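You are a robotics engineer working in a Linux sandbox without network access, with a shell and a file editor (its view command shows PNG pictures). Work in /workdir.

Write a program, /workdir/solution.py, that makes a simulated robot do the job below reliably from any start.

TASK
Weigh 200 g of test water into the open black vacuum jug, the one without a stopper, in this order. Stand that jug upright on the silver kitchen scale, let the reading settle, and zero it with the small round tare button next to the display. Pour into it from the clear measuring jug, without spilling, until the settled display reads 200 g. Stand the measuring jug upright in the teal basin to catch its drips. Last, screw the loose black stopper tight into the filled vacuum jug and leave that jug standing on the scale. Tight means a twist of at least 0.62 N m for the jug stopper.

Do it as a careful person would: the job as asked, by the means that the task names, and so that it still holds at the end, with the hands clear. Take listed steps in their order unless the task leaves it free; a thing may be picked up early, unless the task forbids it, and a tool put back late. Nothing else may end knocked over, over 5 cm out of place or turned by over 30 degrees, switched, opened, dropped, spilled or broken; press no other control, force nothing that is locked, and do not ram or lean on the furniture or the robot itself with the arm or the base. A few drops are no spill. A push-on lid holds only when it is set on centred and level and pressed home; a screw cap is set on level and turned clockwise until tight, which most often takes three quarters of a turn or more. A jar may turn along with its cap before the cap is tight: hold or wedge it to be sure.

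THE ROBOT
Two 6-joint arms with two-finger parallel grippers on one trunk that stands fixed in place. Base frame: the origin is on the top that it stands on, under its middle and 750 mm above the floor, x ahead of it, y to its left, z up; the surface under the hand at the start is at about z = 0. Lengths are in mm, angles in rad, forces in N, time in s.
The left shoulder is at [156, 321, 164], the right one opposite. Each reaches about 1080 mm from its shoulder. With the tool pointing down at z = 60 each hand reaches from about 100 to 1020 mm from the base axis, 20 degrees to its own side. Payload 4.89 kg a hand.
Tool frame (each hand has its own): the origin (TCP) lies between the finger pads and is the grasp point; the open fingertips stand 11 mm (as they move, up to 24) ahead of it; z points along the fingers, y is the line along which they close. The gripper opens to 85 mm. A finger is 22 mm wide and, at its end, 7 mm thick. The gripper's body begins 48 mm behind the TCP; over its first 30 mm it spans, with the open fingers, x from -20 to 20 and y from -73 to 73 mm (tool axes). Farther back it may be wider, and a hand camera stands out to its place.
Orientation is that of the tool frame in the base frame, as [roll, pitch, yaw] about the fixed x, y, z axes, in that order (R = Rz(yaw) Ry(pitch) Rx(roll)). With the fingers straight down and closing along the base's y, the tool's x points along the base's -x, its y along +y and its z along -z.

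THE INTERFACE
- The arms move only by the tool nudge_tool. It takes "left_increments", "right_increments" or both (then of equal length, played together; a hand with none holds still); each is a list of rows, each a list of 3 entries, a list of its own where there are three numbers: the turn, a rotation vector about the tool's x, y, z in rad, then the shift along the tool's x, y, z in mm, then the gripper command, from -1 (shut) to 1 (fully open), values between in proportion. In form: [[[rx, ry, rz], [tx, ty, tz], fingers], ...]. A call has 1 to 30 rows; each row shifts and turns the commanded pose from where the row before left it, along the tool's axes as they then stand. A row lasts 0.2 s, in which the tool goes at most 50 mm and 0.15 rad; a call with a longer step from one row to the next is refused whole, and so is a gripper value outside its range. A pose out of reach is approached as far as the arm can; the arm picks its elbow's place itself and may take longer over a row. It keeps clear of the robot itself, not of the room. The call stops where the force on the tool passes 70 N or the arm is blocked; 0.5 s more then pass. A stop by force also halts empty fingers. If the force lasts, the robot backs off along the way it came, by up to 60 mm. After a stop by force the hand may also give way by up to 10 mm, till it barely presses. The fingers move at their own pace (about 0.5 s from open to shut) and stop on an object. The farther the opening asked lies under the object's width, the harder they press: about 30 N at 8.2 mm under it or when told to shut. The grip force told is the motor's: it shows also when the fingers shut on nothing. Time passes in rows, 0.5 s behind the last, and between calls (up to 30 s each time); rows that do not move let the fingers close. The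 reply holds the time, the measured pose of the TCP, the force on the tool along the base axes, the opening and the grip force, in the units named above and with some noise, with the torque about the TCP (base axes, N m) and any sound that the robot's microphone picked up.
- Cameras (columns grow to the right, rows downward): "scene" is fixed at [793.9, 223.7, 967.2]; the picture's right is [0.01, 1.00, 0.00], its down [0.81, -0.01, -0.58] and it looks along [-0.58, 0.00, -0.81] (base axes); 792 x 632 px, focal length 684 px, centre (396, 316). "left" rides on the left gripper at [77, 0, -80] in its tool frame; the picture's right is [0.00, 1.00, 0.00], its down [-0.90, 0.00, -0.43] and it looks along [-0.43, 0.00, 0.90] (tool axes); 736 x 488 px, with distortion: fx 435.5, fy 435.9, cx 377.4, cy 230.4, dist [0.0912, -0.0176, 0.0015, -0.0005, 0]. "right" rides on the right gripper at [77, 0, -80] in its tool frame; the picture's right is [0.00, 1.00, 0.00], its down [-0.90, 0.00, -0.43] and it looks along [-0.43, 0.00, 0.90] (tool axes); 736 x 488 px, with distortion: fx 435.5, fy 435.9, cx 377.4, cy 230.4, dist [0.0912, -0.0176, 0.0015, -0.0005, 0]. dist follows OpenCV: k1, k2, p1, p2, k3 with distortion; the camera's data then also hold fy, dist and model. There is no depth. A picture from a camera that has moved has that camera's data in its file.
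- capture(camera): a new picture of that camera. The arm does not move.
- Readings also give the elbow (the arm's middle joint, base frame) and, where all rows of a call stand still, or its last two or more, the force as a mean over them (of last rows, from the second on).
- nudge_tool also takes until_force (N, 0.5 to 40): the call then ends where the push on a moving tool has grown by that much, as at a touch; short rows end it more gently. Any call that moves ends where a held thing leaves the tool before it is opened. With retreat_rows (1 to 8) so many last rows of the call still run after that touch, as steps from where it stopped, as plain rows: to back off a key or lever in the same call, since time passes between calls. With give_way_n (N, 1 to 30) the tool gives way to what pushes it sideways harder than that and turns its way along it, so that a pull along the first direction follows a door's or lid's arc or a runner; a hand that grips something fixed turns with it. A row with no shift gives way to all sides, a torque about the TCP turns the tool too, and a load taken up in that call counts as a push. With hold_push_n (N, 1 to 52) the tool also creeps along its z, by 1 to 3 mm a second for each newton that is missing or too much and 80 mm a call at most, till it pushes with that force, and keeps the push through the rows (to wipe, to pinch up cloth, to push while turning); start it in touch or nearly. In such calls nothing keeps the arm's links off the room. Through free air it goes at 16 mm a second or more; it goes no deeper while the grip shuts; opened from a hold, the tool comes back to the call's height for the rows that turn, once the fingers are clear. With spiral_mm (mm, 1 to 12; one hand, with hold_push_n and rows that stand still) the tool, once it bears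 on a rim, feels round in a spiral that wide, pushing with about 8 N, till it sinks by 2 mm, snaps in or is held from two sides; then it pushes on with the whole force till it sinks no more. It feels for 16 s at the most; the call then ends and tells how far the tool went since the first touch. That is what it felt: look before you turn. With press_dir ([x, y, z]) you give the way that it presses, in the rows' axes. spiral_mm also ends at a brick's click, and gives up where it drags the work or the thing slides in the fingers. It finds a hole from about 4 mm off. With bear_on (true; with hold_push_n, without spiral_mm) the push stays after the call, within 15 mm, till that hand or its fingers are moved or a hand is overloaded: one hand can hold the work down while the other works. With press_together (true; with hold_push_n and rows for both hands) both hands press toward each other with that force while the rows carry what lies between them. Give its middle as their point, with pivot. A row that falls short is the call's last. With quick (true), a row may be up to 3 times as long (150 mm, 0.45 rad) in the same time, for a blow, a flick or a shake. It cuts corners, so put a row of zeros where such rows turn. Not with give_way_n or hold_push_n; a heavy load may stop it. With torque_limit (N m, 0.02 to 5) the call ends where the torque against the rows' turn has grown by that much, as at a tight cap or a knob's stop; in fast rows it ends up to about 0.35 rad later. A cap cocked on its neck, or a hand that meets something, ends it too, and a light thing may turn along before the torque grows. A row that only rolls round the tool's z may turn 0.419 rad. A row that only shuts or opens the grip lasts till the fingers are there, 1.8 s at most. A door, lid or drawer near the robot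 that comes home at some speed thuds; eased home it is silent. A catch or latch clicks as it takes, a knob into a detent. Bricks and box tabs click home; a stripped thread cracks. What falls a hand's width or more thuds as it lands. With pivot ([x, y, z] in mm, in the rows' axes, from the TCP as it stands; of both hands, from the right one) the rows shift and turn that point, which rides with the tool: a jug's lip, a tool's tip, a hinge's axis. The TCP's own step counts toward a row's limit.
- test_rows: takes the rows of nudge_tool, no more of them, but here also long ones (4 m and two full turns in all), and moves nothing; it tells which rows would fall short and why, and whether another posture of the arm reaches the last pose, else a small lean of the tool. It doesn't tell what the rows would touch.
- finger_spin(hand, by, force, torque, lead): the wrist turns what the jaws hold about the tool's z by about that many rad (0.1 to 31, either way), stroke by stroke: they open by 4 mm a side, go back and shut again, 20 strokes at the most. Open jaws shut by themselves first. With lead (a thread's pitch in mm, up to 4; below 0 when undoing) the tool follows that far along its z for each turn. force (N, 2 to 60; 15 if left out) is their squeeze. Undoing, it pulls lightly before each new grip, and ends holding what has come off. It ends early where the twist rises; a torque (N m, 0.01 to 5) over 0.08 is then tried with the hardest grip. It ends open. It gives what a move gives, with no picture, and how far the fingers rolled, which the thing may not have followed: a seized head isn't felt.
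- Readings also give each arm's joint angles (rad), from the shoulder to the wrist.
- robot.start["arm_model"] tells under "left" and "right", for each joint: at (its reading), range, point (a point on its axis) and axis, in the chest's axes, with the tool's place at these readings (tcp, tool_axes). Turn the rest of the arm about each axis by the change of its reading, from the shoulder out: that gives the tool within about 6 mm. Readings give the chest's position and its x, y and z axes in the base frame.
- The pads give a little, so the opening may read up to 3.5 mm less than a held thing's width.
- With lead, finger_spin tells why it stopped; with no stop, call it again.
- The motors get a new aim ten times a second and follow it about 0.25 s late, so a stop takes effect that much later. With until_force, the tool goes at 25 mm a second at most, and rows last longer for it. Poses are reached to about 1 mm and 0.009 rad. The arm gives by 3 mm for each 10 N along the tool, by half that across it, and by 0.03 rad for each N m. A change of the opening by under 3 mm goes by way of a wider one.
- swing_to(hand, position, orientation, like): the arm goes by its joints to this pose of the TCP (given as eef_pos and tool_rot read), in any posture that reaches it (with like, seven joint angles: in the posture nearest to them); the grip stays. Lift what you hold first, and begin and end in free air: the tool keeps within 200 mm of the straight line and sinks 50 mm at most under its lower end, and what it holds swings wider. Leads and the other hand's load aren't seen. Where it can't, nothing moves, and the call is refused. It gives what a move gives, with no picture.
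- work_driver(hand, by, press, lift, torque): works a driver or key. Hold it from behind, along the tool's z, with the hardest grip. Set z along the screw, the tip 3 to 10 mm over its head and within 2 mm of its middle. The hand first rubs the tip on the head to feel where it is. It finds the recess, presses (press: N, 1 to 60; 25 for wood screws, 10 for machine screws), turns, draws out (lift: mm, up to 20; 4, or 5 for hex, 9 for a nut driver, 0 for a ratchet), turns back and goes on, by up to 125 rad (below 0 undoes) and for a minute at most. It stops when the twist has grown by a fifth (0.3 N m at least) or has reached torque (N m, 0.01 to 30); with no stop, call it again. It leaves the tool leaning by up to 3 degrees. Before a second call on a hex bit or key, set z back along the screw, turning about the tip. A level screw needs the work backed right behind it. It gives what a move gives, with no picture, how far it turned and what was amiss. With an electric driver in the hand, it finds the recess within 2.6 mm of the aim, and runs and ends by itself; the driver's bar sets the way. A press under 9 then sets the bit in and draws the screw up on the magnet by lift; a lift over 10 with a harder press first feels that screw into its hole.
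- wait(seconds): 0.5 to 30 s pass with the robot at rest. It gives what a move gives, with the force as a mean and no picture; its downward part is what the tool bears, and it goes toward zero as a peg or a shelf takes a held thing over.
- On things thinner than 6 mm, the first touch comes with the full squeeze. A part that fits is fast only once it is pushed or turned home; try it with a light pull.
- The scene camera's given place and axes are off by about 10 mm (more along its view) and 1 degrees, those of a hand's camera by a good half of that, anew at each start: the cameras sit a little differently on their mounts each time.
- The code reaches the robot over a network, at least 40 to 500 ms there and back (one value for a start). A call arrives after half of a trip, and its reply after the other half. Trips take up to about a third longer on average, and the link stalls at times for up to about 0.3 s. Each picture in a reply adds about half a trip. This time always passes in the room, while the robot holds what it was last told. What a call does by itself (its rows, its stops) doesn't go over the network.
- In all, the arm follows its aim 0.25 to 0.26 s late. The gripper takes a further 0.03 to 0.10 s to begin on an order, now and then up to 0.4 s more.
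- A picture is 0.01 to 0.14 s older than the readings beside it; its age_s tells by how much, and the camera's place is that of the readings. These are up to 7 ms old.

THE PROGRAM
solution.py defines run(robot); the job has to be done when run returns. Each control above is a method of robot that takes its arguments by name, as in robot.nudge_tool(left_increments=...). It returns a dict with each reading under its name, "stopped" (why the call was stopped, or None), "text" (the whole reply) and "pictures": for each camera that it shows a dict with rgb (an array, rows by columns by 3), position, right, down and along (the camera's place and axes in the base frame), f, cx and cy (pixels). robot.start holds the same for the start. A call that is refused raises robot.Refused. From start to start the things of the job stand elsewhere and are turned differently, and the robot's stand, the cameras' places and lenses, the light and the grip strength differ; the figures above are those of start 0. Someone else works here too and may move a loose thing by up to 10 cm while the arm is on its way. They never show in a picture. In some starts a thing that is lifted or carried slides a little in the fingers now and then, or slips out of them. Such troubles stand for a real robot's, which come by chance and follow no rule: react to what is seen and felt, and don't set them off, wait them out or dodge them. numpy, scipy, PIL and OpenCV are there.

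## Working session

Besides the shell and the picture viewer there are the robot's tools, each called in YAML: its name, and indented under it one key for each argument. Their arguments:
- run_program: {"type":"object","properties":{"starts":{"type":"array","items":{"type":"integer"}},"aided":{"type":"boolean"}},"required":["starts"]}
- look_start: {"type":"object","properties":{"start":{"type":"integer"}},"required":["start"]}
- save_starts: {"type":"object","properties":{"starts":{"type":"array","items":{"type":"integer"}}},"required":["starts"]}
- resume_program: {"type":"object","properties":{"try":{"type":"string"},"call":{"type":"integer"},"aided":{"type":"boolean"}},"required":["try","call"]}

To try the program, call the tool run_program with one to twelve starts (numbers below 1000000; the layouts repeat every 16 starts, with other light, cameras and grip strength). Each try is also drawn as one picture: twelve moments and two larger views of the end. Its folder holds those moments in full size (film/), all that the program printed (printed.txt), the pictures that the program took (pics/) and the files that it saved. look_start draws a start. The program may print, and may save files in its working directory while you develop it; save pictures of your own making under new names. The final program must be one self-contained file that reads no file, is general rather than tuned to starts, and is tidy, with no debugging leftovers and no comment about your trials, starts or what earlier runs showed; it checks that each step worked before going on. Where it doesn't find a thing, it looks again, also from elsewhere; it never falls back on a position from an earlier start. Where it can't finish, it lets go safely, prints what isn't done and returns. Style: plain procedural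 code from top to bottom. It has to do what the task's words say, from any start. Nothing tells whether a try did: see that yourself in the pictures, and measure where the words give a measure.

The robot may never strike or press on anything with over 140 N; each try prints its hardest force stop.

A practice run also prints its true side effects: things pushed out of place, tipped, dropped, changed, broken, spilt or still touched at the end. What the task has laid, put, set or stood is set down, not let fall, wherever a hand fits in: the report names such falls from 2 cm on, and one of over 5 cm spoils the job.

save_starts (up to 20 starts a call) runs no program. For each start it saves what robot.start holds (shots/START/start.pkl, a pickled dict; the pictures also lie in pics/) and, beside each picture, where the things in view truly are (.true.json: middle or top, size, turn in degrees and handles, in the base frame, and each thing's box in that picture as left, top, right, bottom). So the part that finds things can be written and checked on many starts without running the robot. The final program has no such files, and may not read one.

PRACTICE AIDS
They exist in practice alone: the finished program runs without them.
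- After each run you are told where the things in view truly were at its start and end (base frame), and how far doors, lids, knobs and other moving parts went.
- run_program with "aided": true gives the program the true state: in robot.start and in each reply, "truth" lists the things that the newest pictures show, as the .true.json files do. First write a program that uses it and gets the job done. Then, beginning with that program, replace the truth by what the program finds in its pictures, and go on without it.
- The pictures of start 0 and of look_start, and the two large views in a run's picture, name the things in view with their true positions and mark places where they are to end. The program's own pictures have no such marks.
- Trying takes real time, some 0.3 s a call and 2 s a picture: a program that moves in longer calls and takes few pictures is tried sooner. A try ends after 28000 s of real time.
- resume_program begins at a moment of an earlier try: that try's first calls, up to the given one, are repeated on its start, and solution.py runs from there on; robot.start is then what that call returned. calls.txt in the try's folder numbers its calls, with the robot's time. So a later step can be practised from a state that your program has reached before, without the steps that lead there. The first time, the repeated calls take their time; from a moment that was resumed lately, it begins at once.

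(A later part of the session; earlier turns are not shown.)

View /workdir/dev/scenes0.png

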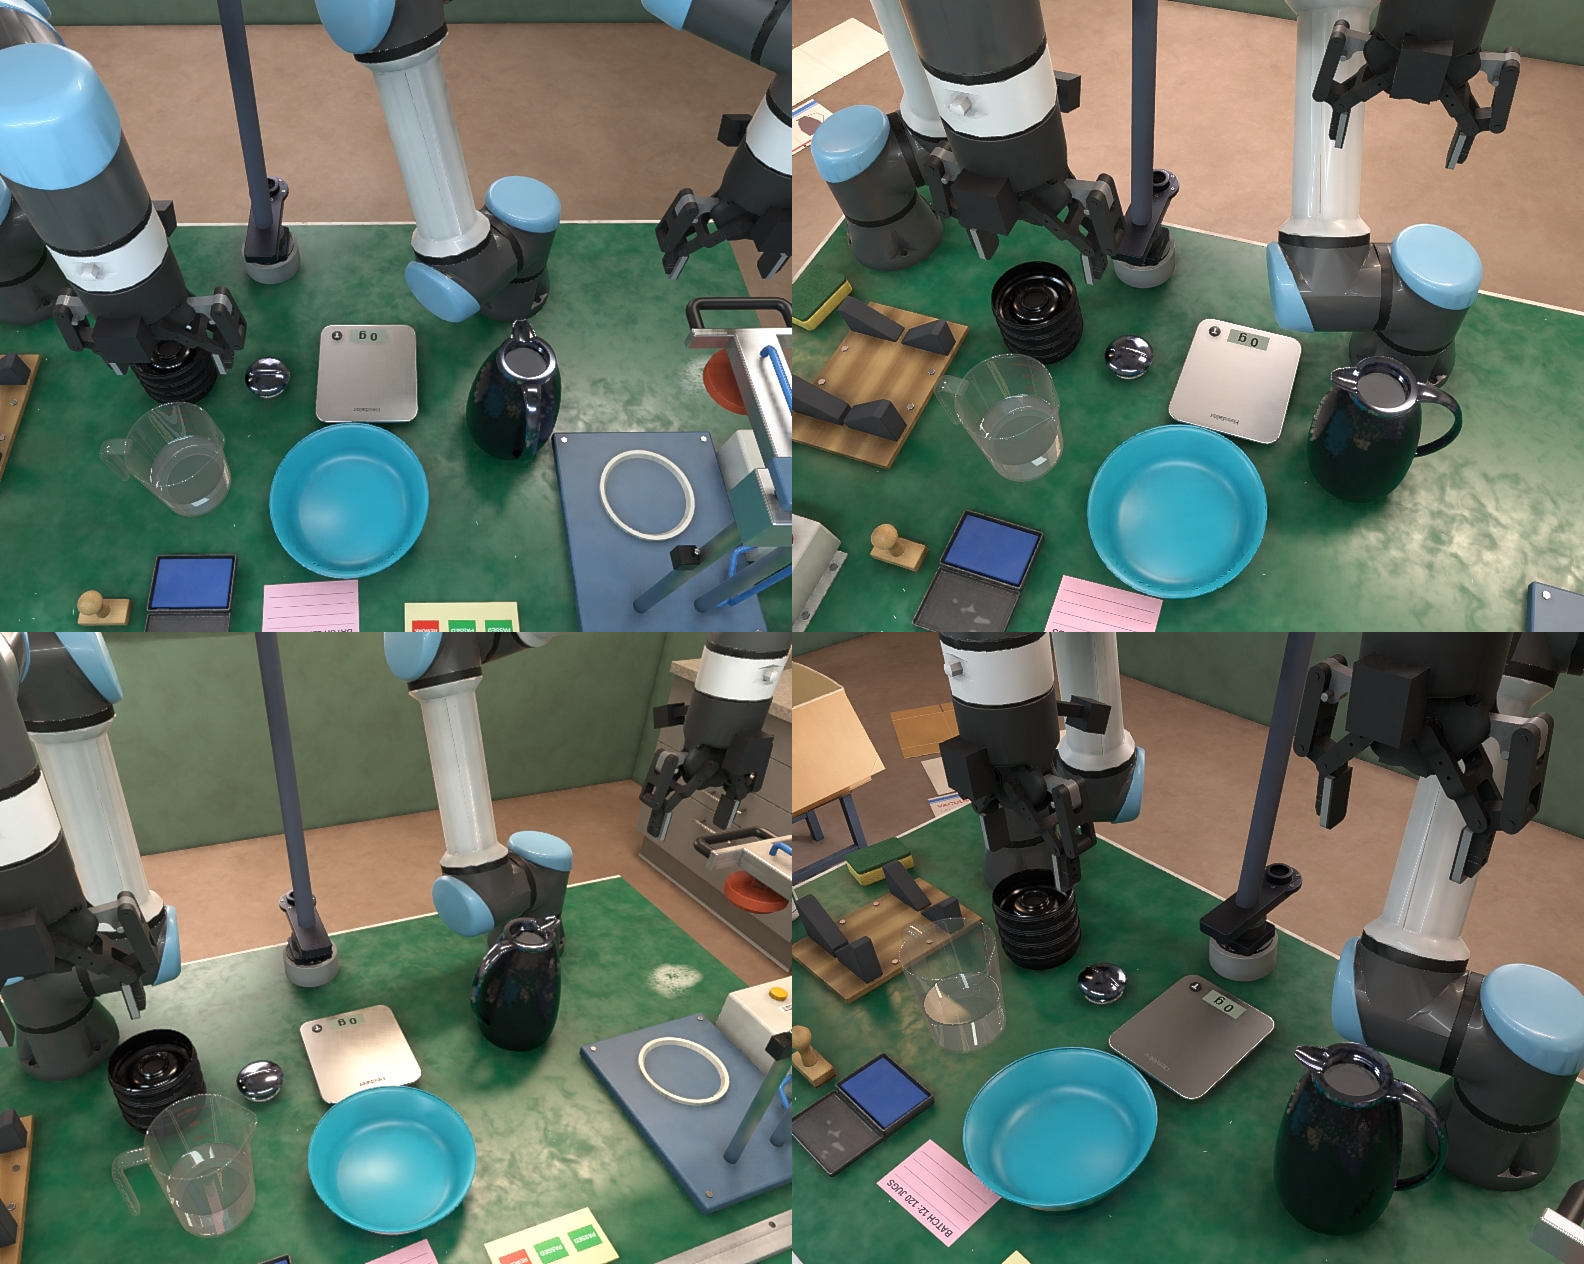

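View /workdir/dev/scenes1.png

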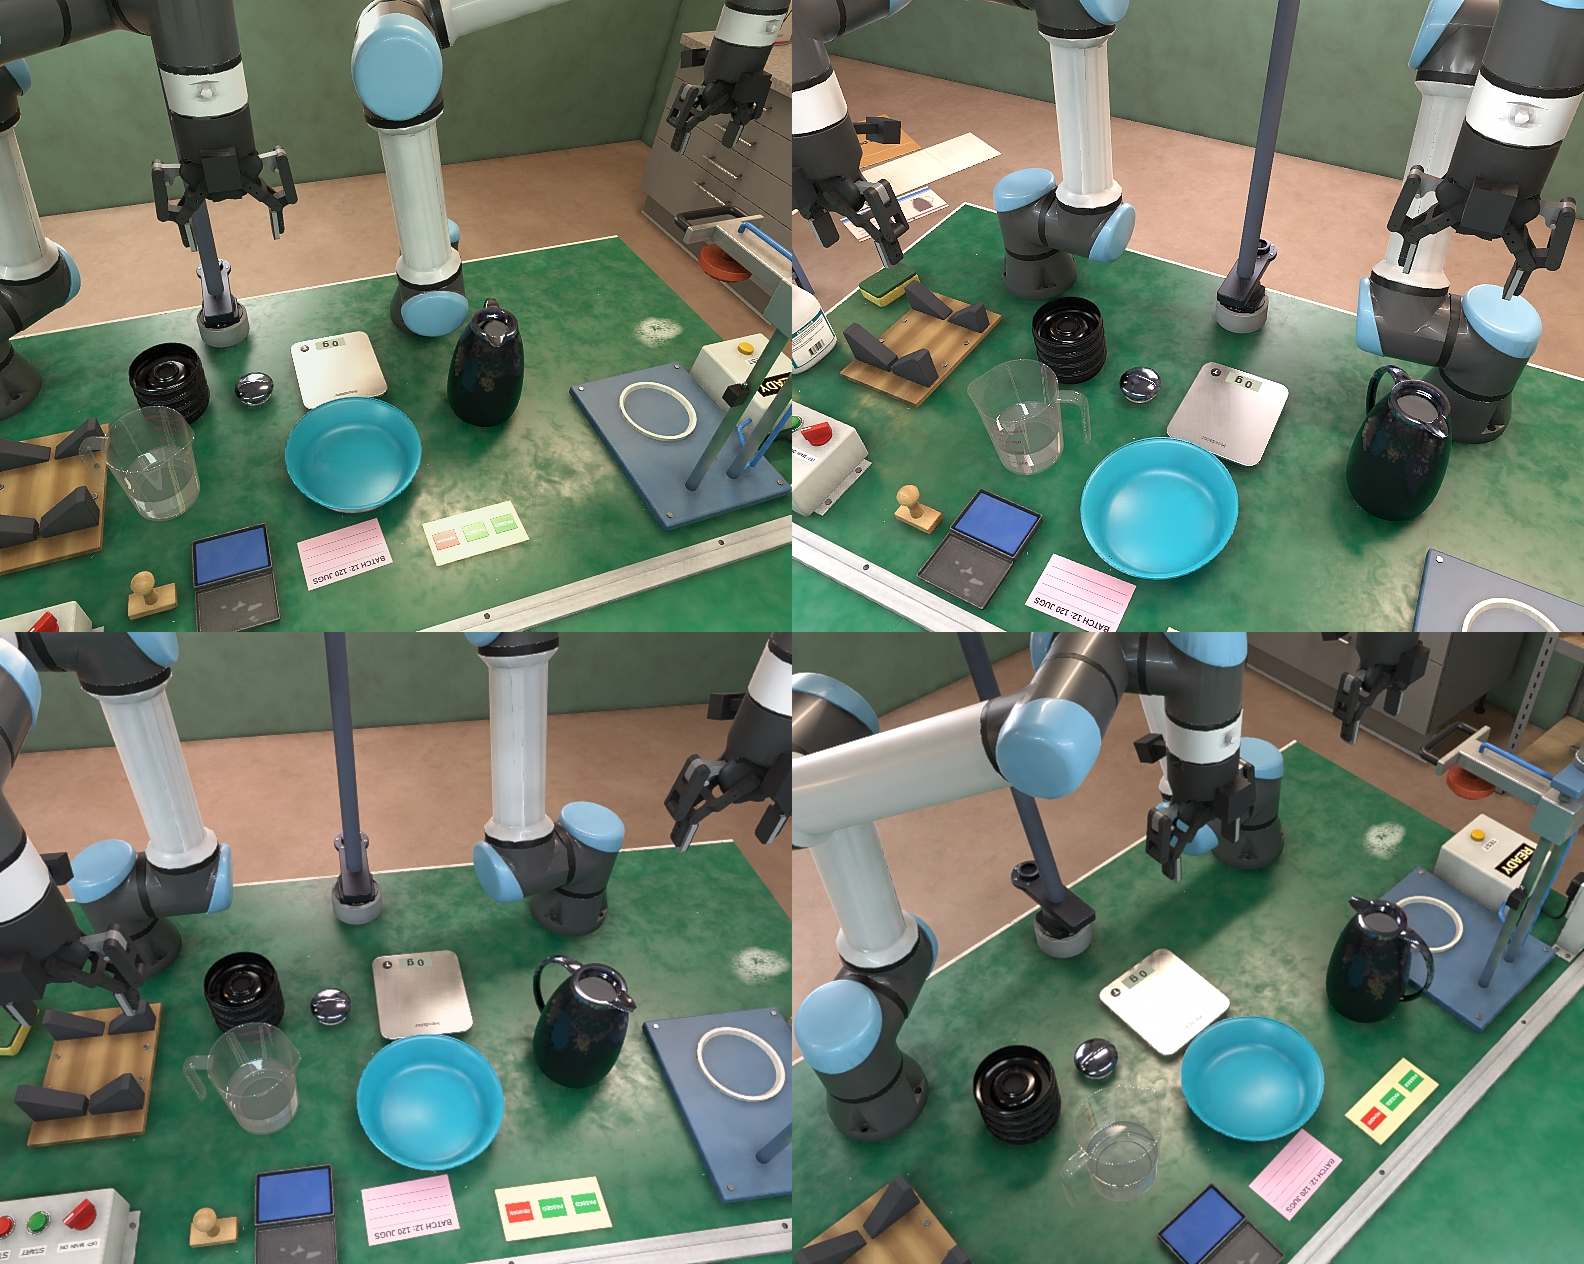

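View /workdir/dev/scenes2.png

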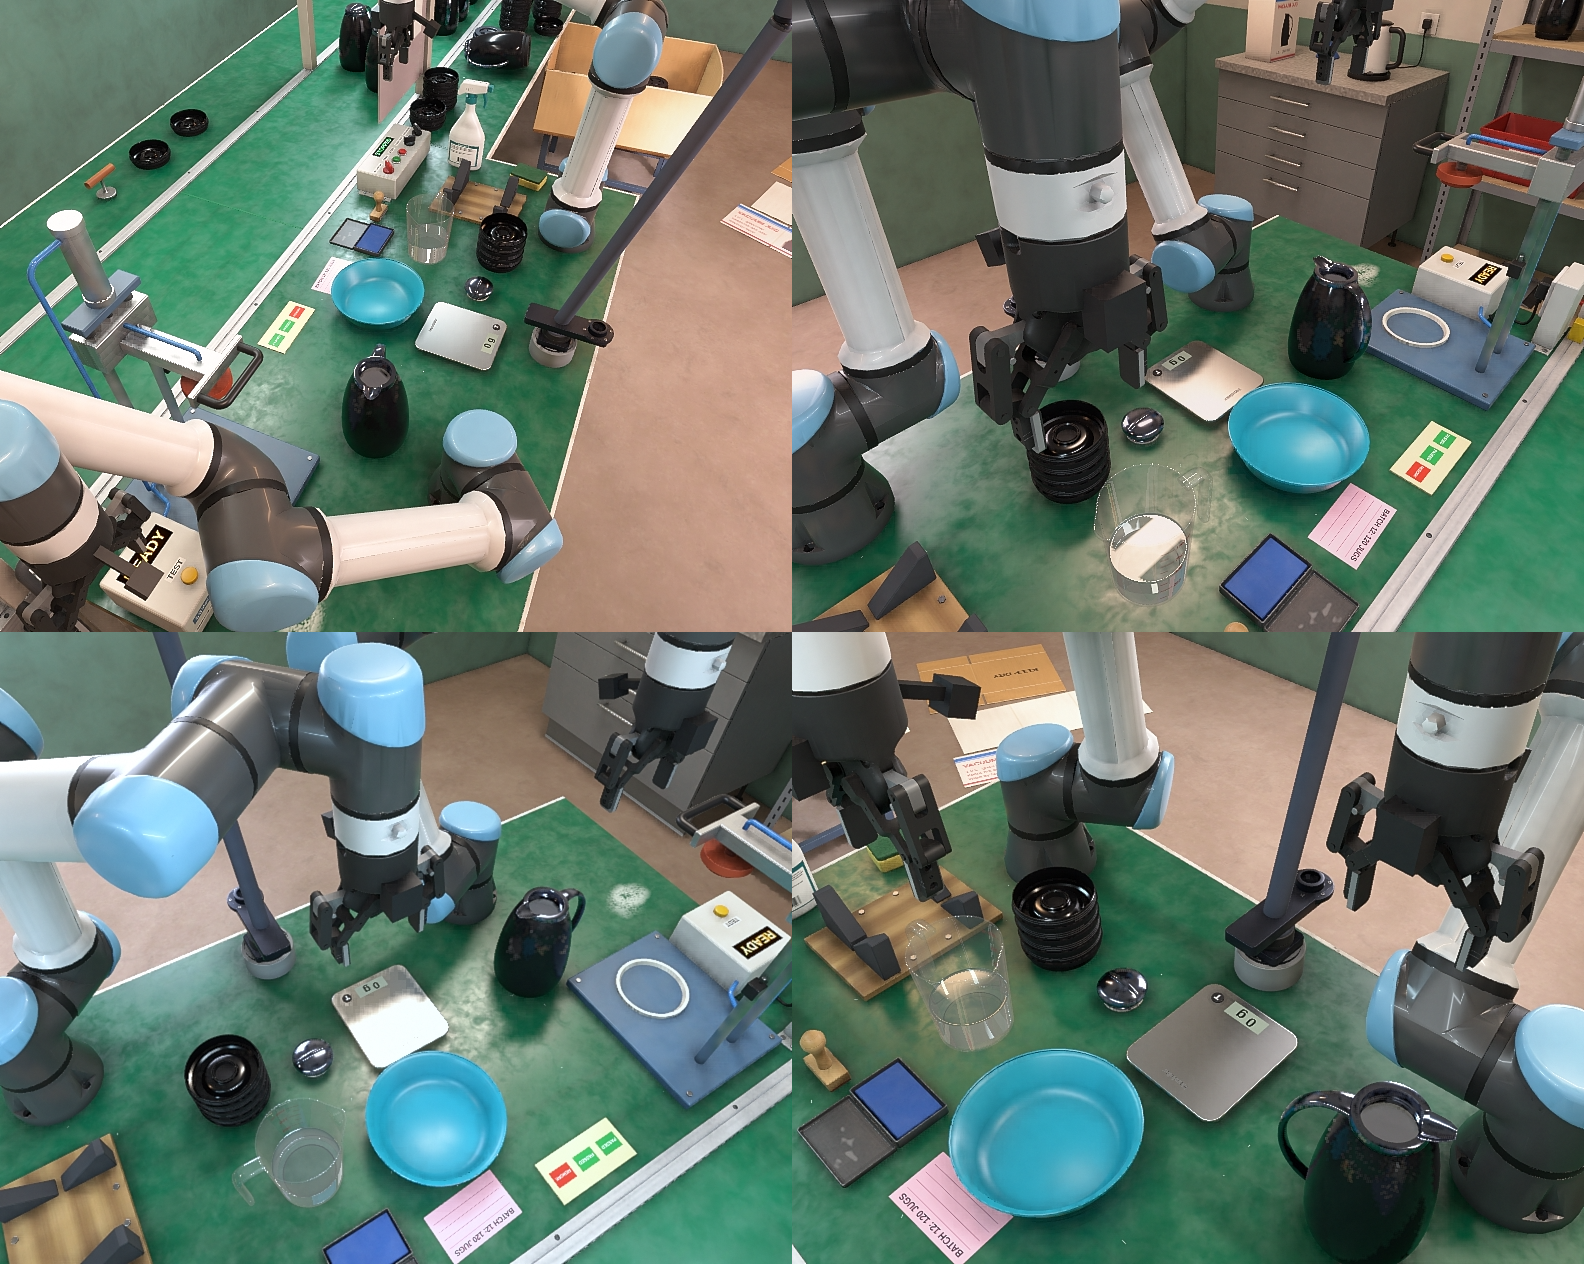

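View /workdir/dev/scenes3.png

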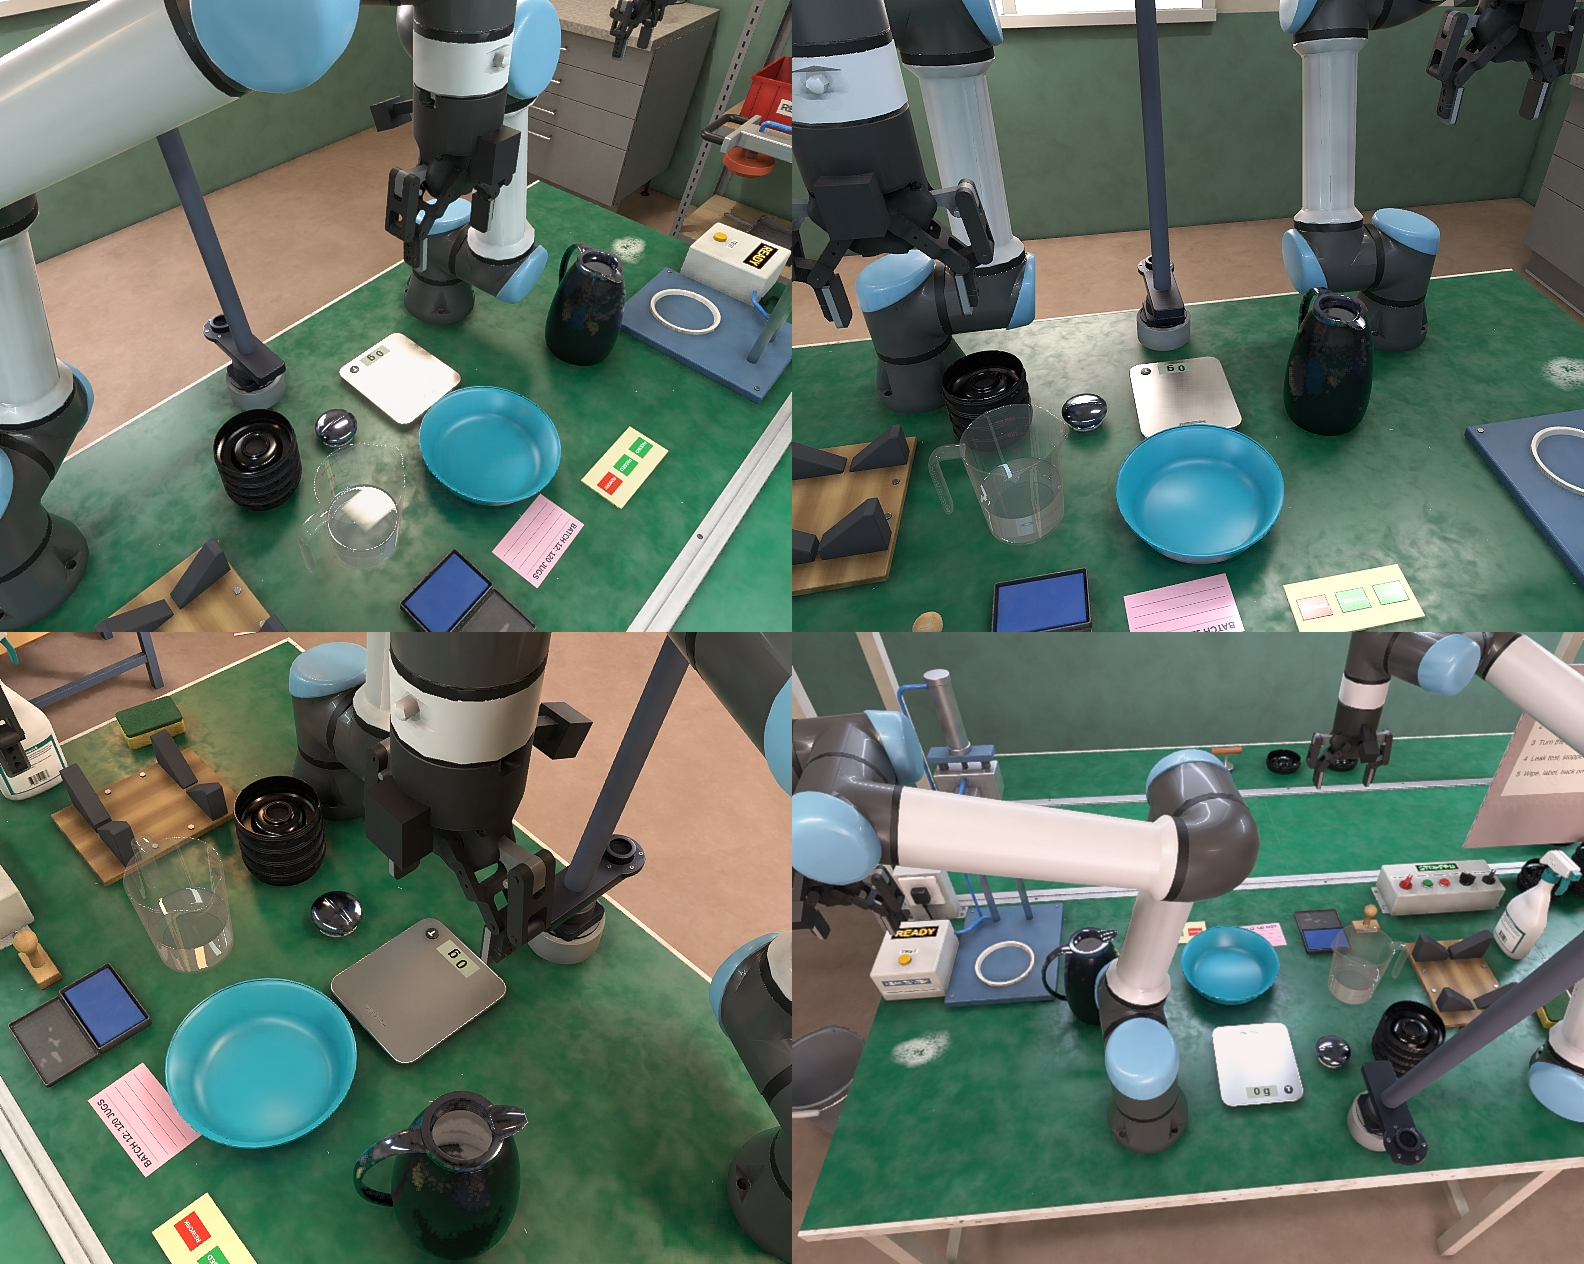

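```bash
cd /workdir && python3 -c "
import json,pickle
import numpy as np
for s in range(16):
    d=pickle.load(open(f'shots/{s}/start.pkl','rb'))
    T={}
    for c in ['scene','left','right']:
        for t in json.load(open(f'shots/{s}/pics/000_{c}.true.json'))['things']: T[t['name']]=t
    print('---',s,'L',d['left_eef_pos'],'R',d['right_eef_pos'],'chest',d['chest position'],'cam',d['pictures']['scene']['position'], d['pictures']['scene']['f'], d['pictures']['left']['f'], d['pictures']['left']['rgb'].shape)
    for n,t in T.items():
        if n in('limit switch plunger','yellow test button','basin'): continue
        print('   ',n,t.get('centre',t.get('top')),t.get('size'),t.get('yaw'),t.get('handles'))
"
```

```text
--- 0 L [376.0, 540.8, 451.5] R [474.3, 19.1, 443.3] chest [0.0, -0.0, 163.8] cam [793.9 223.7 967.2] 684.4 435.5 (488, 736, 3)
    vacuum jug [346.0, 396.0, 100.0] [173.0, 135.0, 200.0] -179.0 [[427.0, 398.0, 122.0]]
    kitchen scale pan [258.0, 177.0, 18.0] [136.0, 100.0] -90.0 None
    kitchen scale tare button [173.0, 125.0, 19.0] None None [[173.0, 125.0, 21.0]]
    measuring jug [420.0, -88.0, 73.0] [173.0, 120.0, 145.0] -90.0 [[420.0, -168.0, 80.0]]
    tester head [537.0, 580.0, 394.0] None None [[380.0, 580.0, 393.0]]
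    plastic basin [460.0, 157.0, 28.0] [220.0, 214.0, 56.0] -90.0 None
--- 1 L [212.8, 325.1, 509.4] R [382.1, 69.9, 471.8] chest [-0.1, -0.2, 164.0] cam [714.5 297.1 935. ] 732.9 435.5 (488, 736, 3)
    vacuum jug [245.0, 401.0, 100.0] [173.0, 135.0, 200.0] -83.0 [[235.0, 481.0, 122.0]]
    kitchen scale pan [194.0, 200.0, 18.0] [136.0, 100.0] -90.0 None
    kitchen scale tare button [109.0, 148.0, 19.0] None None [[109.0, 148.0, 21.0]]
    measuring jug [356.0, -65.0, 73.0] [173.0, 120.0, 145.0] -90.0 [[356.0, -145.0, 80.0]]
--- 2 L [408.9, 384.3, 440.4] R [513.3, -282.0, 440.7] chest [-0.1, 0.2, 163.8] cam [ 934.7 -179.5  779.6] 649.9 435.5 (488, 736, 3)
    vacuum jug [262.0, 274.0, 100.0] [173.0, 135.0, 200.0] 105.0 [[283.0, 196.0, 122.0]]
    kitchen scale pan [258.0, 20.0, 18.0] [136.0, 100.0] -90.0 None
    kitchen scale tare button [173.0, -32.0, 19.0] None None [[173.0, -32.0, 21.0]]
    measuring jug [420.0, -245.0, 73.0] [173.0, 120.0, 145.0] -90.0 [[420.0, -325.0, 80.0]]
    tester head [537.0, 480.0, 394.0] None None [[380.0, 480.0, 393.0]]
    rubber stamp [600.0, -320.0, 39.0] [62.0, 30.0, 78.0] -90.0 [[600.0, -320.0, 64.0]]
    red main switch [579.0, -502.0, 81.0] None None [[579.0, -502.0, 88.0]]
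    ink pad [600.0, -210.0, 8.0] [110.0, 144.0, 16.0] -90.0 None
    jug base [240.0, -280.0, 90.0] [120.0, 118.0, 36.0] 78.0 None
--- 3 L [322.5, 348.4, 526.2] R [385.1, 50.5, 410.8] chest [0.1, 0.1, 164.0] cam [725.5 527.6 806.4] 796.1 435.5 (488, 736, 3)
    vacuum jug [235.0, 332.0, 100.0] [173.0, 135.0, 200.0] -75.0 [[214.0, 410.0, 122.0]]
    kitchen scale pan [192.0, 50.0, 18.0] [136.0, 100.0] -90.0 None
    kitchen scale tare button [107.0, -2.0, 19.0] None None [[107.0, -2.0, 21.0]]
    measuring jug [354.0, -215.0, 73.0] [173.0, 120.0, 145.0] -90.0 [[354.0, -295.0, 80.0]]
    tester head [537.0, 580.0, 394.0] None None [[380.0, 580.0, 393.0]]
    plastic basin [401.0, 48.0, 28.0] [220.0, 214.0, 56.0] 86.0 None
    batch card [534.0, -20.0, 0.0] [127.0, 76.0, 0.0] -87.0 None
    sticker [559.0, 132.0, 4.0] [36.0, 26.0, 1.0] -90.0 None
--- 4 L [294.4, 769.0, 460.5] R [384.0, 59.0, 477.2] chest [0.2, -0.0, 164.2] cam [983.3  63.  871.3] 599.5 435.5 (488, 736, 3)
    vacuum jug [308.0, 449.0, 100.0] [173.0, 135.0, 200.0] -20.0 [[231.0, 477.0, 122.0]]
    kitchen scale pan [201.0, 200.0, 18.0] [136.0, 100.0] -90.0 None
    kitchen scale tare button [116.0, 148.0, 19.0] None None [[116.0, 148.0, 21.0]]
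    measuring jug [362.0, -134.0, 73.0] [173.0, 120.0, 145.0] -105.0 [[341.0, -212.0, 80.0]]
    tester head [537.0, 730.0, 394.0] None None [[380.0, 730.0, 393.0]]
--- 5 L [349.6, 321.3, 478.7] R [513.0, -281.9, 433.5] chest [-0.1, -0.0, 164.1] cam [897.6 277.7 871.8] 655.0 435.5 (488, 736, 3)
    vacuum jug [247.0, 326.0, 100.0] [173.0, 135.0, 200.0] 39.0 [[184.0, 276.0, 122.0]]
    kitchen scale pan [258.0, 69.0, 18.0] [136.0, 100.0] -90.0 None
    kitchen scale tare button [173.0, 17.0, 19.0] None None [[173.0, 17.0, 21.0]]
    measuring jug [424.0, -180.0, 73.0] [173.0, 120.0, 145.0] 111.0 [[395.0, -105.0, 80.0]]
    tester head [537.0, 530.0, 394.0] None None [[380.0, 530.0, 393.0]]
    red main switch [579.0, -452.0, 81.0] None None [[579.0, -452.0, 88.0]]
    rubber stamp [600.0, -271.0, 39.0] [62.0, 30.0, 78.0] -90.0 [[600.0, -271.0, 64.0]]
    green start button [579.0, -508.0, 75.0] None None [[579.0, -508.0, 80.0]]
    jug base [240.0, -231.0, 90.0] [120.0, 118.0, 36.0] 78.0 None
    pressure screw [240.0, -231.0, 81.0] None None None
    ink pad [600.0, -161.0, 8.0] [110.0, 144.0, 16.0] -90.0 None
--- 6 L [417.3, 375.2, 488.1] R [513.2, -281.9, 433.5] chest [0.1, 0.0, 163.8] cam [878.3 -23.5 908.4] 619.4 435.5 (488, 736, 3)
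    vacuum jug [373.0, 314.0, 100.0] [173.0, 135.0, 200.0] 32.0 [[304.0, 271.0, 122.0]]
    kitchen scale pan [258.0, 93.0, 18.0] [136.0, 100.0] -90.0 None
    kitchen scale tare button [173.0, 41.0, 19.0] None None [[173.0, 41.0, 21.0]]
    measuring jug [412.0, -194.0, 73.0] [173.0, 120.0, 145.0] -97.0 [[402.0, -273.0, 80.0]]
    tester head [537.0, 580.0, 394.0] None None [[380.0, 580.0, 393.0]]
    red main switch [579.0, -402.0, 81.0] None None [[579.0, -402.0, 88.0]]
    green start button [579.0, -458.0, 75.0] None None [[579.0, -458.0, 80.0]]
    rubber stamp [600.0, -247.0, 39.0] [62.0, 30.0, 78.0] -90.0 [[600.0, -247.0, 64.0]]
    red stop button [579.0, -502.0, 75.0] None None [[579.0, -502.0, 80.0]]
    jug base [240.0, -207.0, 90.0] [120.0, 118.0, 36.0] 78.0 None
--- 7 L [364.7, 303.6, 503.6] R [386.8, -35.2, 503.8] chest [0.1, 0.1, 163.9] cam [ 881.2 -529.2 1167.4] 838.5 435.5 (488, 736, 3)
    vacuum jug [481.0, 290.0, 100.0] [173.0, 135.0, 200.0] -174.0 [[561.0, 299.0, 122.0]]
    kitchen scale pan [258.0, 27.0, 18.0] [136.0, 100.0] -90.0 None
    kitchen scale tare button [173.0, -25.0, 19.0] None None [[173.0, -25.0, 21.0]]
    measuring jug [420.0, -238.0, 73.0] [173.0, 120.0, 145.0] -90.0 [[420.0, -318.0, 80.0]]
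    tester head [537.0, 480.0, 394.0] None None [[380.0, 480.0, 393.0]]
--- 8 L [355.4, 882.4, 410.8] R [513.3, -282.1, 442.9] chest [-0.1, 0.2, 164.0] cam [ -17.5  994.4 1100.8] 633.0 435.5 (488, 736, 3)
    vacuum jug [283.0, 340.0, 100.0] [173.0, 135.0, 200.0] 107.0 [[307.0, 262.0, 122.0]]
    kitchen scale pan [218.0, 50.0, 18.0] [136.0, 100.0] -90.0 None
    kitchen scale tare button [133.0, -2.0, 19.0] None None [[133.0, -2.0, 21.0]]
    measuring jug [380.0, -215.0, 73.0] [173.0, 120.0, 145.0] -90.0 [[380.0, -295.0, 80.0]]
    tester head [537.0, 580.0, 394.0] None None [[380.0, 580.0, 393.0]]
    red main switch [579.0, -402.0, 81.0] None None [[579.0, -402.0, 88.0]]
    green start button [579.0, -458.0, 75.0] None None [[579.0, -458.0, 80.0]]
    leak tester plug [623.0, 780.0, 100.0] [36.0, 40.0, 43.0] -90.0 None
    rubber stamp [560.0, -290.0, 39.0] [62.0, 30.0, 78.0] -90.0 [[560.0, -290.0, 64.0]]
    spray bottle trigger [383.0, -625.0, 225.0] None None [[376.0, -625.0, 220.0]]
    red stop button [579.0, -502.0, 75.0] None None [[579.0, -502.0, 80.0]]
    ink pad [560.0, -180.0, 8.0] [110.0, 144.0, 16.0] -90.0 None
--- 9 L [322.3, 348.3, 537.1] R [513.2, -282.1, 433.6] chest [-0.0, -0.1, 164.1] cam [ 792.  -480.9  746.3] 594.2 435.5 (488, 736, 3)
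    vacuum jug [373.0, 372.0, 100.0] [173.0, 135.0, 200.0] 161.0 [[450.0, 346.0, 122.0]]
    kitchen scale pan [258.0, 162.0, 18.0] [136.0, 100.0] -90.0 None
    kitchen scale tare button [173.0, 110.0, 19.0] None None [[173.0, 110.0, 21.0]]
    measuring jug [445.0, -150.0, 73.0] [173.0, 120.0, 145.0] 83.0 [[454.0, -71.0, 80.0]]
    tester head [537.0, 580.0, 394.0] None None [[380.0, 580.0, 393.0]]
    red main switch [579.0, -402.0, 81.0] None None [[579.0, -402.0, 88.0]]
    green start button [579.0, -458.0, 75.0] None None [[579.0, -458.0, 80.0]]
    red stop button [579.0, -502.0, 75.0] None None [[579.0, -502.0, 80.0]]
    rubber stamp [600.0, -178.0, 39.0] [62.0, 30.0, 78.0] -90.0 [[600.0, -178.0, 64.0]]
--- 10 L [370.2, 421.5, 479.5] R [386.6, 35.1, 444.8] chest [-0.0, 0.1, 163.9] cam [ 754.7 -171.5  935.3] 597.9 435.5 (488, 736, 3)
    vacuum jug [288.0, 434.0, 100.0] [173.0, 135.0, 200.0] -90.0 [[289.0, 515.0, 122.0]]
    kitchen scale pan [258.0, 132.0, 18.0] [136.0, 100.0] -90.0 None
    kitchen scale tare button [173.0, 80.0, 19.0] None None [[173.0, 80.0, 21.0]]
    measuring jug [420.0, -133.0, 73.0] [173.0, 120.0, 145.0] -90.0 [[420.0, -213.0, 80.0]]
    tester head [537.0, 580.0, 394.0] None None [[380.0, 580.0, 393.0]]
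    plastic basin [457.0, 87.0, 28.0] [220.0, 214.0, 56.0] -89.0 None
    jug base [240.0, -168.0, 90.0] [120.0, 118.0, 36.0] 78.0 None
    pressure screw [240.0, -168.0, 81.0] None None None
--- 11 L [245.1, 301.3, 443.6] R [474.7, -12.5, 466.9] chest [0.3, 0.1, 164.0] cam [683.1 484.3 868.8] 807.9 435.5 (488, 736, 3)
    vacuum jug [235.0, 305.0, 100.0] [173.0, 135.0, 200.0] 111.0 [[265.0, 229.0, 122.0]]
    kitchen scale pan [194.0, 50.0, 18.0] [136.0, 100.0] -90.0 None
    kitchen scale tare button [109.0, -2.0, 19.0] None None [[109.0, -2.0, 21.0]]
    measuring jug [357.0, -235.0, 73.0] [173.0, 120.0, 145.0] -87.0 [[361.0, -315.0, 80.0]]
--- 12 L [166.3, 806.2, 453.7] R [384.3, 54.1, 492.6] chest [0.0, 0.1, 164.1] cam [ 692.1 -314.2  814.5] 588.6 435.5 (488, 736, 3)
    vacuum jug [324.0, 527.0, 100.0] [173.0, 135.0, 200.0] -28.0 [[252.0, 565.0, 122.0]]
    kitchen scale pan [184.0, 200.0, 18.0] [136.0, 100.0] -90.0 None
    kitchen scale tare button [99.0, 148.0, 19.0] None None [[99.0, 148.0, 21.0]]
    measuring jug [346.0, -65.0, 73.0] [173.0, 120.0, 145.0] -90.0 [[346.0, -145.0, 80.0]]
    tester head [537.0, 730.0, 394.0] None None [[380.0, 730.0, 393.0]]
--- 13 L [379.8, 285.0, 514.5] R [513.2, -281.9, 433.8] chest [0.0, -0.2, 163.9] cam [ 948.7 -138.1  699.6] 633.9 435.5 (488, 736, 3)
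    vacuum jug [233.0, 218.0, 100.0] [173.0, 135.0, 200.0] 6.0 [[153.0, 209.0, 122.0]]
    kitchen scale pan [209.0, 0.0, 18.0] [136.0, 100.0] -90.0 None
    kitchen scale tare button [124.0, -52.0, 19.0] None None [[124.0, -52.0, 21.0]]
    measuring jug [371.0, -265.0, 73.0] [173.0, 120.0, 145.0] -90.0 [[371.0, -345.0, 80.0]]
    tester head [537.0, 530.0, 394.0] None None [[380.0, 530.0, 393.0]]
    red main switch [579.0, -452.0, 81.0] None None [[579.0, -452.0, 88.0]]
    rubber stamp [551.0, -340.0, 39.0] [62.0, 30.0, 78.0] -90.0 [[551.0, -340.0, 64.0]]
    green start button [579.0, -508.0, 75.0] None None [[579.0, -508.0, 80.0]]
    ink pad [551.0, -230.0, 8.0] [110.0, 144.0, 16.0] -90.0 None
--- 14 L [360.0, 146.3, 491.8] R [513.1, -282.0, 433.7] chest [-0.3, 0.1, 164.1] cam [586.5 382.2 927.4] 856.3 435.5 (488, 736, 3)
    vacuum jug [375.0, 176.0, 100.0] [173.0, 135.0, 200.0] 152.0 [[447.0, 138.0, 122.0]]
    kitchen scale pan [230.0, -50.0, 18.0] [136.0, 100.0] -90.0 None
    kitchen scale tare button [145.0, -102.0, 19.0] None None [[145.0, -102.0, 21.0]]
    measuring jug [392.0, -315.0, 73.0] [173.0, 120.0, 145.0] -90.0 [[392.0, -395.0, 80.0]]
    red main switch [579.0, -502.0, 81.0] None None [[579.0, -502.0, 88.0]]
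    rubber stamp [572.0, -390.0, 39.0] [62.0, 30.0, 78.0] -90.0 [[572.0, -390.0, 64.0]]
    ink pad [572.0, -280.0, 8.0] [110.0, 144.0, 16.0] -90.0 None
--- 15 L [143.2, 788.2, 452.6] R [474.4, 17.5, 439.2] chest [-0.2, 0.0, 163.9] cam [-434.3  396.4 1007.6] 557.8 435.5 (488, 736, 3)
    vacuum jug [329.0, 533.0, 100.0] [173.0, 135.0, 200.0] -74.0 [[307.0, 611.0, 122.0]]
    kitchen scale pan [163.0, 200.0, 18.0] [136.0, 100.0] -90.0 None
    kitchen scale tare button [78.0, 148.0, 19.0] None None [[78.0, 148.0, 21.0]]
    measuring jug [325.0, -65.0, 73.0] [173.0, 120.0, 145.0] -90.0 [[325.0, -145.0, 80.0]]
    tester head [537.0, 730.0, 394.0] None None [[380.0, 730.0, 393.0]]
    ink pad [505.0, -30.0, 8.0] [110.0, 144.0, 16.0] -90.0 None
    rubber stamp [505.0, -140.0, 39.0] [62.0, 30.0, 78.0] -90.0 [[505.0, -140.0, 64.0]]
```

```bash
cd /workdir && cat > solution.py <<'EOF'
import numpy as np, os, sys, time
from scipy.spatial.transform import Rotation as Rot

def run(robot):
    print(os.getcwd(), sys.version, dir(robot))
    S = {'r': robot.start}
    T = {t['name']: t for t in robot.start['truth']}
    print(robot.start['truth'])
    def pose(h):
        return np.array(S['r'][h+'_eef_pos']), Rot.from_euler('xyz', S['r'][h+'_tool_rot']).as_matrix()
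    def move(h, p, R, g=1):
        p0, R0 = pose(h)
        rv = Rot.from_matrix(R0.T@R).as_rotvec()
        n = int(max(np.linalg.norm(p-p0)/40, np.linalg.norm(rv)/0.13))+1
        rows=[]
        for i in range(n):
            Ri = R0@Rot.from_rotvec(rv*i/n).as_matrix()
            rows.append([list(rv/n), list(Ri.T@(p-p0)/n), g])
        for i in range(0,n,30):
            r = robot.nudge_tool(**{h+'_increments': rows[i:i+30]})
            S['r']=r
        print(h, np.round(p), r[h+'_eef_pos'], r[h+'_tool_rot'], r['stopped'], list(r['pictures']), r['time'], r[h+'_joint angles'])
        return r
    RC = np.array([[0,-0.903,-0.43],[1,0,0],[0,-0.43,0.903]])
    def look(h, target, dist, az, el):
        d = np.array([np.cos(az)*np.cos(el), np.sin(az)*np.cos(el), -np.sin(el)])
        right = np.array([np.sin(az), -np.cos(az), 0])
        down = np.cross(d, right)
        C = np.stack([right, down, d],1)
        R = Rot.from_matrix(C@np.linalg.inv(RC)).as_matrix()
        p = np.array(target)-d*dist - R@np.array([77,0,-80])
        return p,R
    D = np.diag([-1.,1,-1])
    r = move('right', np.array([330,20,250.]), D); print(r['text'])
    r = robot.capture(camera='right'); print(r['text'], r.keys())
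    move('right', np.array([260,20,150.]), D); robot.capture(camera='right')
    move('right', np.array([400,-88,300.]), D); robot.capture(camera='right')
    move('right', np.array([330,-88,250.]), D); robot.capture(camera='right')
    move('right', np.array([400,-300,400.]), D)
    move('left', np.array([300,396,451.]), D)
    move('left', np.array([330,396,300.]), D); robot.capture(camera='left')
    move('left', np.array([310,396,250.]), D); robot.capture(camera='left')
    move('left', np.array([220,160,250.]), D); robot.capture(camera='left')
    move('left', np.array([200,160,120.]), D); robot.capture(camera='left')
    robot.capture(camera='scene')
    print(robot.wait(seconds=2)['text'])
    print(robot.test_rows(left_increments=[[[0,0,0],[0,0,-100],1]]))
EOF
```

```text
(no output)
```

run_program:
  starts: [0]
  aided: true

```text
start 0: the program ran to its end; ended at 24 s after 21 calls; force stops 0; side effects: none; picture: runs/002_start0/film.png
truly, at the start (base frame, mm): vacuum jug middle [346.0, 396.0, 100.0], turned -179.0 degrees; kitchen scale pan top [258.0, 177.0, 18.0], turned -90.0 degrees; kitchen scale tare button middle [173.0, 125.0, 19.0], slid to -0.0 (shut 0.0, open 2.0); measuring jug middle [420.0, -88.0, 73.0], turned -90.0 degrees; basin top [460.0, 157.0, 4.0], turned -90.0 degrees; tester head middle [537.0, 580.0, 394.0], slid to 0.0 (shut 0.0, open 107.0); limit switch plunger middle [600.0, 526.0, 265.0], slid to -0.0 (shut 0.0, open 8.0); yellow test button middle [414.0, 770.0, 95.0], slid to -0.0 (shut 0.0, open 4.0); plastic basin middle [460.0, 157.0, 28.0], turned -90.0 degrees
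truly, at the end (base frame, mm): vacuum jug middle [346.0, 396.0, 100.0], turned -179.0 degrees; kitchen scale pan top [258.0, 177.0, 18.0], turned -90.0 degrees; kitchen scale tare button middle [173.0, 125.0, 19.0], slid to -0.0 (shut 0.0, open 2.0); measuring jug middle [420.0, -88.0, 73.0], turned -90.0 degrees; basin top [460.0, 157.0, 4.0], turned -90.0 degrees; kitchen scale middle [240.0, 177.0, 9.0], turned -90.0 degrees; jug stopper middle [250.0, 17.0, 16.0], turned -90.0 degrees; plastic basin middle [460.0, 157.0, 28.0], turned -90.0 degrees; jug base middle [240.0, -123.0, 90.0], turned 78.0 degrees; pressure screw middle [240.0, -123.0, 81.0], turned to -0.0 degrees (shut 0.0, open 180.0); jug base middle [240.0, -123.0, 66.0], turned -88.0 degrees; jug base middle [240.0, -123.0, 42.0], turned -9.0 degrees; jug base middle [240.0, -123.0, 18.0], turned 135.0 degrees; red main switch middle [579.0, -402.0, 81.0], turned to 90.0 degrees (shut 0.0, open 90.0); green start button middle [579.0, -458.0, 75.0], slid to -0.0 (shut 0.0, open 4.0); red stop button middle [579.0, -502.0, 75.0], slid to -0.0 (shut 0.0, open 4.0)
truly, parts that move: kitchen scale tare button slides from 0 (shut) to 2 (open) mm: -0 at the start, -0 to -0 on the way, -0 at the end; tester head slides from 0 (shut) to 107 (open) mm: 0 at the start, 0 to 0 on the way, 0 at the end; limit switch plunger slides from 0 (shut) to 8 (open) mm: -0 at the start, -0 to -0 on the way, -0 at the end; yellow test button slides from 0 (shut) to 4 (open) mm: -0 at the start, -0 to -0 on the way, -0 at the end; pressure screw turns from 0 (shut) to 180 (open) degrees: -0 at the start, -0 to -0 on the way, -0 at the end; red main switch turns from 0 (shut) to 90 (open) degrees: 90 at the start,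 90 to 90 on the way, 90 at the end; green start button slides from 0 (shut) to 4 (open) mm: -0 at the start, -0 to -0 on the way, -0 at the end; red stop button slides from 0 (shut) to 4 (open) mm: -0 at the start, -0 to -0 on the way, -0 at the end
'stopped': None, 'text': 'every row is in reach', 'every row is in reach': '', 'truth': [{'name': 'vacuum jug', 'centre': [346.0, 396.0, 100.0], 'size': [173.0, 135.0, 200.0], 'yaw': -179.0, 'tilt': 0, 'foot_top_z': [0.0, 200.0], 'handles': [[427.0, 398.0, 122.0]]}, {'name': 'kitchen scale pan', 'top': [258.0, 177.0, 18.0], 'size': [136.0, 100.0], 'yaw': -90.0}, {'name': 'kitchen scale tare button', 'centre': [173.0, 125.0, 19.0], 'handles': [[173.0, 125.0, 21.0]], 'moves': 'slides', 'axis': [0.0, 0.0, -1.0], 'now': -0.0, 'shut_open': [0.0, 2.0]}, {'name': 'measuring jug', 'centre': [420.0, -88.0, 73.0], 'size': [173.0, 120.0, 145.0], 'yaw': -90.0, 'tilt': 0, 'foot_top_z': [0.0, 145.0], 'handles': [[420.0, -168.0, 80.0]]}, {'name': 'basin', 'top': [460.0, 157.0, 4.0], 'size': [119.0, 119.0], 'yaw': -90.0}, {'name': 'kitchen scale', 'centre': [240.0, 177.0, 9.0], 'size': [160.0, 180.0, 18.0], 'yaw': -90.0, 'tilt': 0, 'foot_top_z': [0.0, 18.0]}, {'name': 'jug stopper', 'centre': [250.0, 17.0, 16.0], 'size': [71.0, 71.0, 33.0], 'yaw': -90.0, 'tilt': 0, 'foot_top_z': [0.0, 33.0]}, {'name': 'plastic basin', 'centre': [460.0, 157.0, 28.0], 'size': [220.0, 214.0, 56.0], 'yaw': -90.0, 'tilt': 0, 'foot_top_z': [0.0, 56.0]}, {'name': 'jug base', 'centre': [240.0, -123.0, 90.0], 'size': [120.0, 118.0, 36.0], 'yaw': 78.0, 'tilt': 0, 'foot_top_z': [72.0, 108.0]}, {'name': 'pressure screw', 'centre': [240.0, -123.0, 81.0], 'moves': 'turns', 'axis': [0.0, 0.0, 1.0], 'pivot': [240.0, -123.0, 72.0], 'now': -0.0, 'shut_open': [0.0, 180.0]}, {'name':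 'jug base', 'centre': [240.0, -123.0, 66.0], 'size': [120.0, 118.0, 36.0], 'yaw': -88.0, 'tilt': 0, 'foot_top_z': [48.0, 84.0]}, {'name': 'jug base', 'centre': [240.0, -123.0, 42.0], 'size': [120.0, 118.0, 36.0], 'yaw': -9.0, 'tilt': 0, 'foot_top_z': [24.0, 60.0]}, {'name': 'jug base', 'centre': [240.0, -123.0, 18.0], 'size': [120.0, 118.0, 36.0], 'yaw': 135.0, 'tilt': 0, 'foot_top_z': [0.0, 36.0]}, {'name': 'red main switch', 'centre': [579.0, -402.0, 81.0], 'handles': [[579.0, -402.0, 88.0]], 'moves': 'turns', 'axis': [0.0, 0.0, -1.0], 'pivot': [579.0, -402.0, 71.0], 'now': 90.0, 'shut_open': [0.0, 90.0]}, {'name': 'batch card', 'centre': [600.0, 107.0, 0.0], 'size': [127.0, 76.0, 0.0], 'yaw': -87.0, 'tilt': 0, 'foot_top_z': [0.0, 0.0]}, {'name': 'rubber stamp', 'centre': [600.0, -163.0, 39.0], 'size': [62.0, 30.0, 78.0], 'yaw': -90.0, 'tilt': 0, 'foot_top_z': [0.0, 78.0], 'handles': [[600.0, -163.0, 64.0]]}], 'pictures': {}}
```

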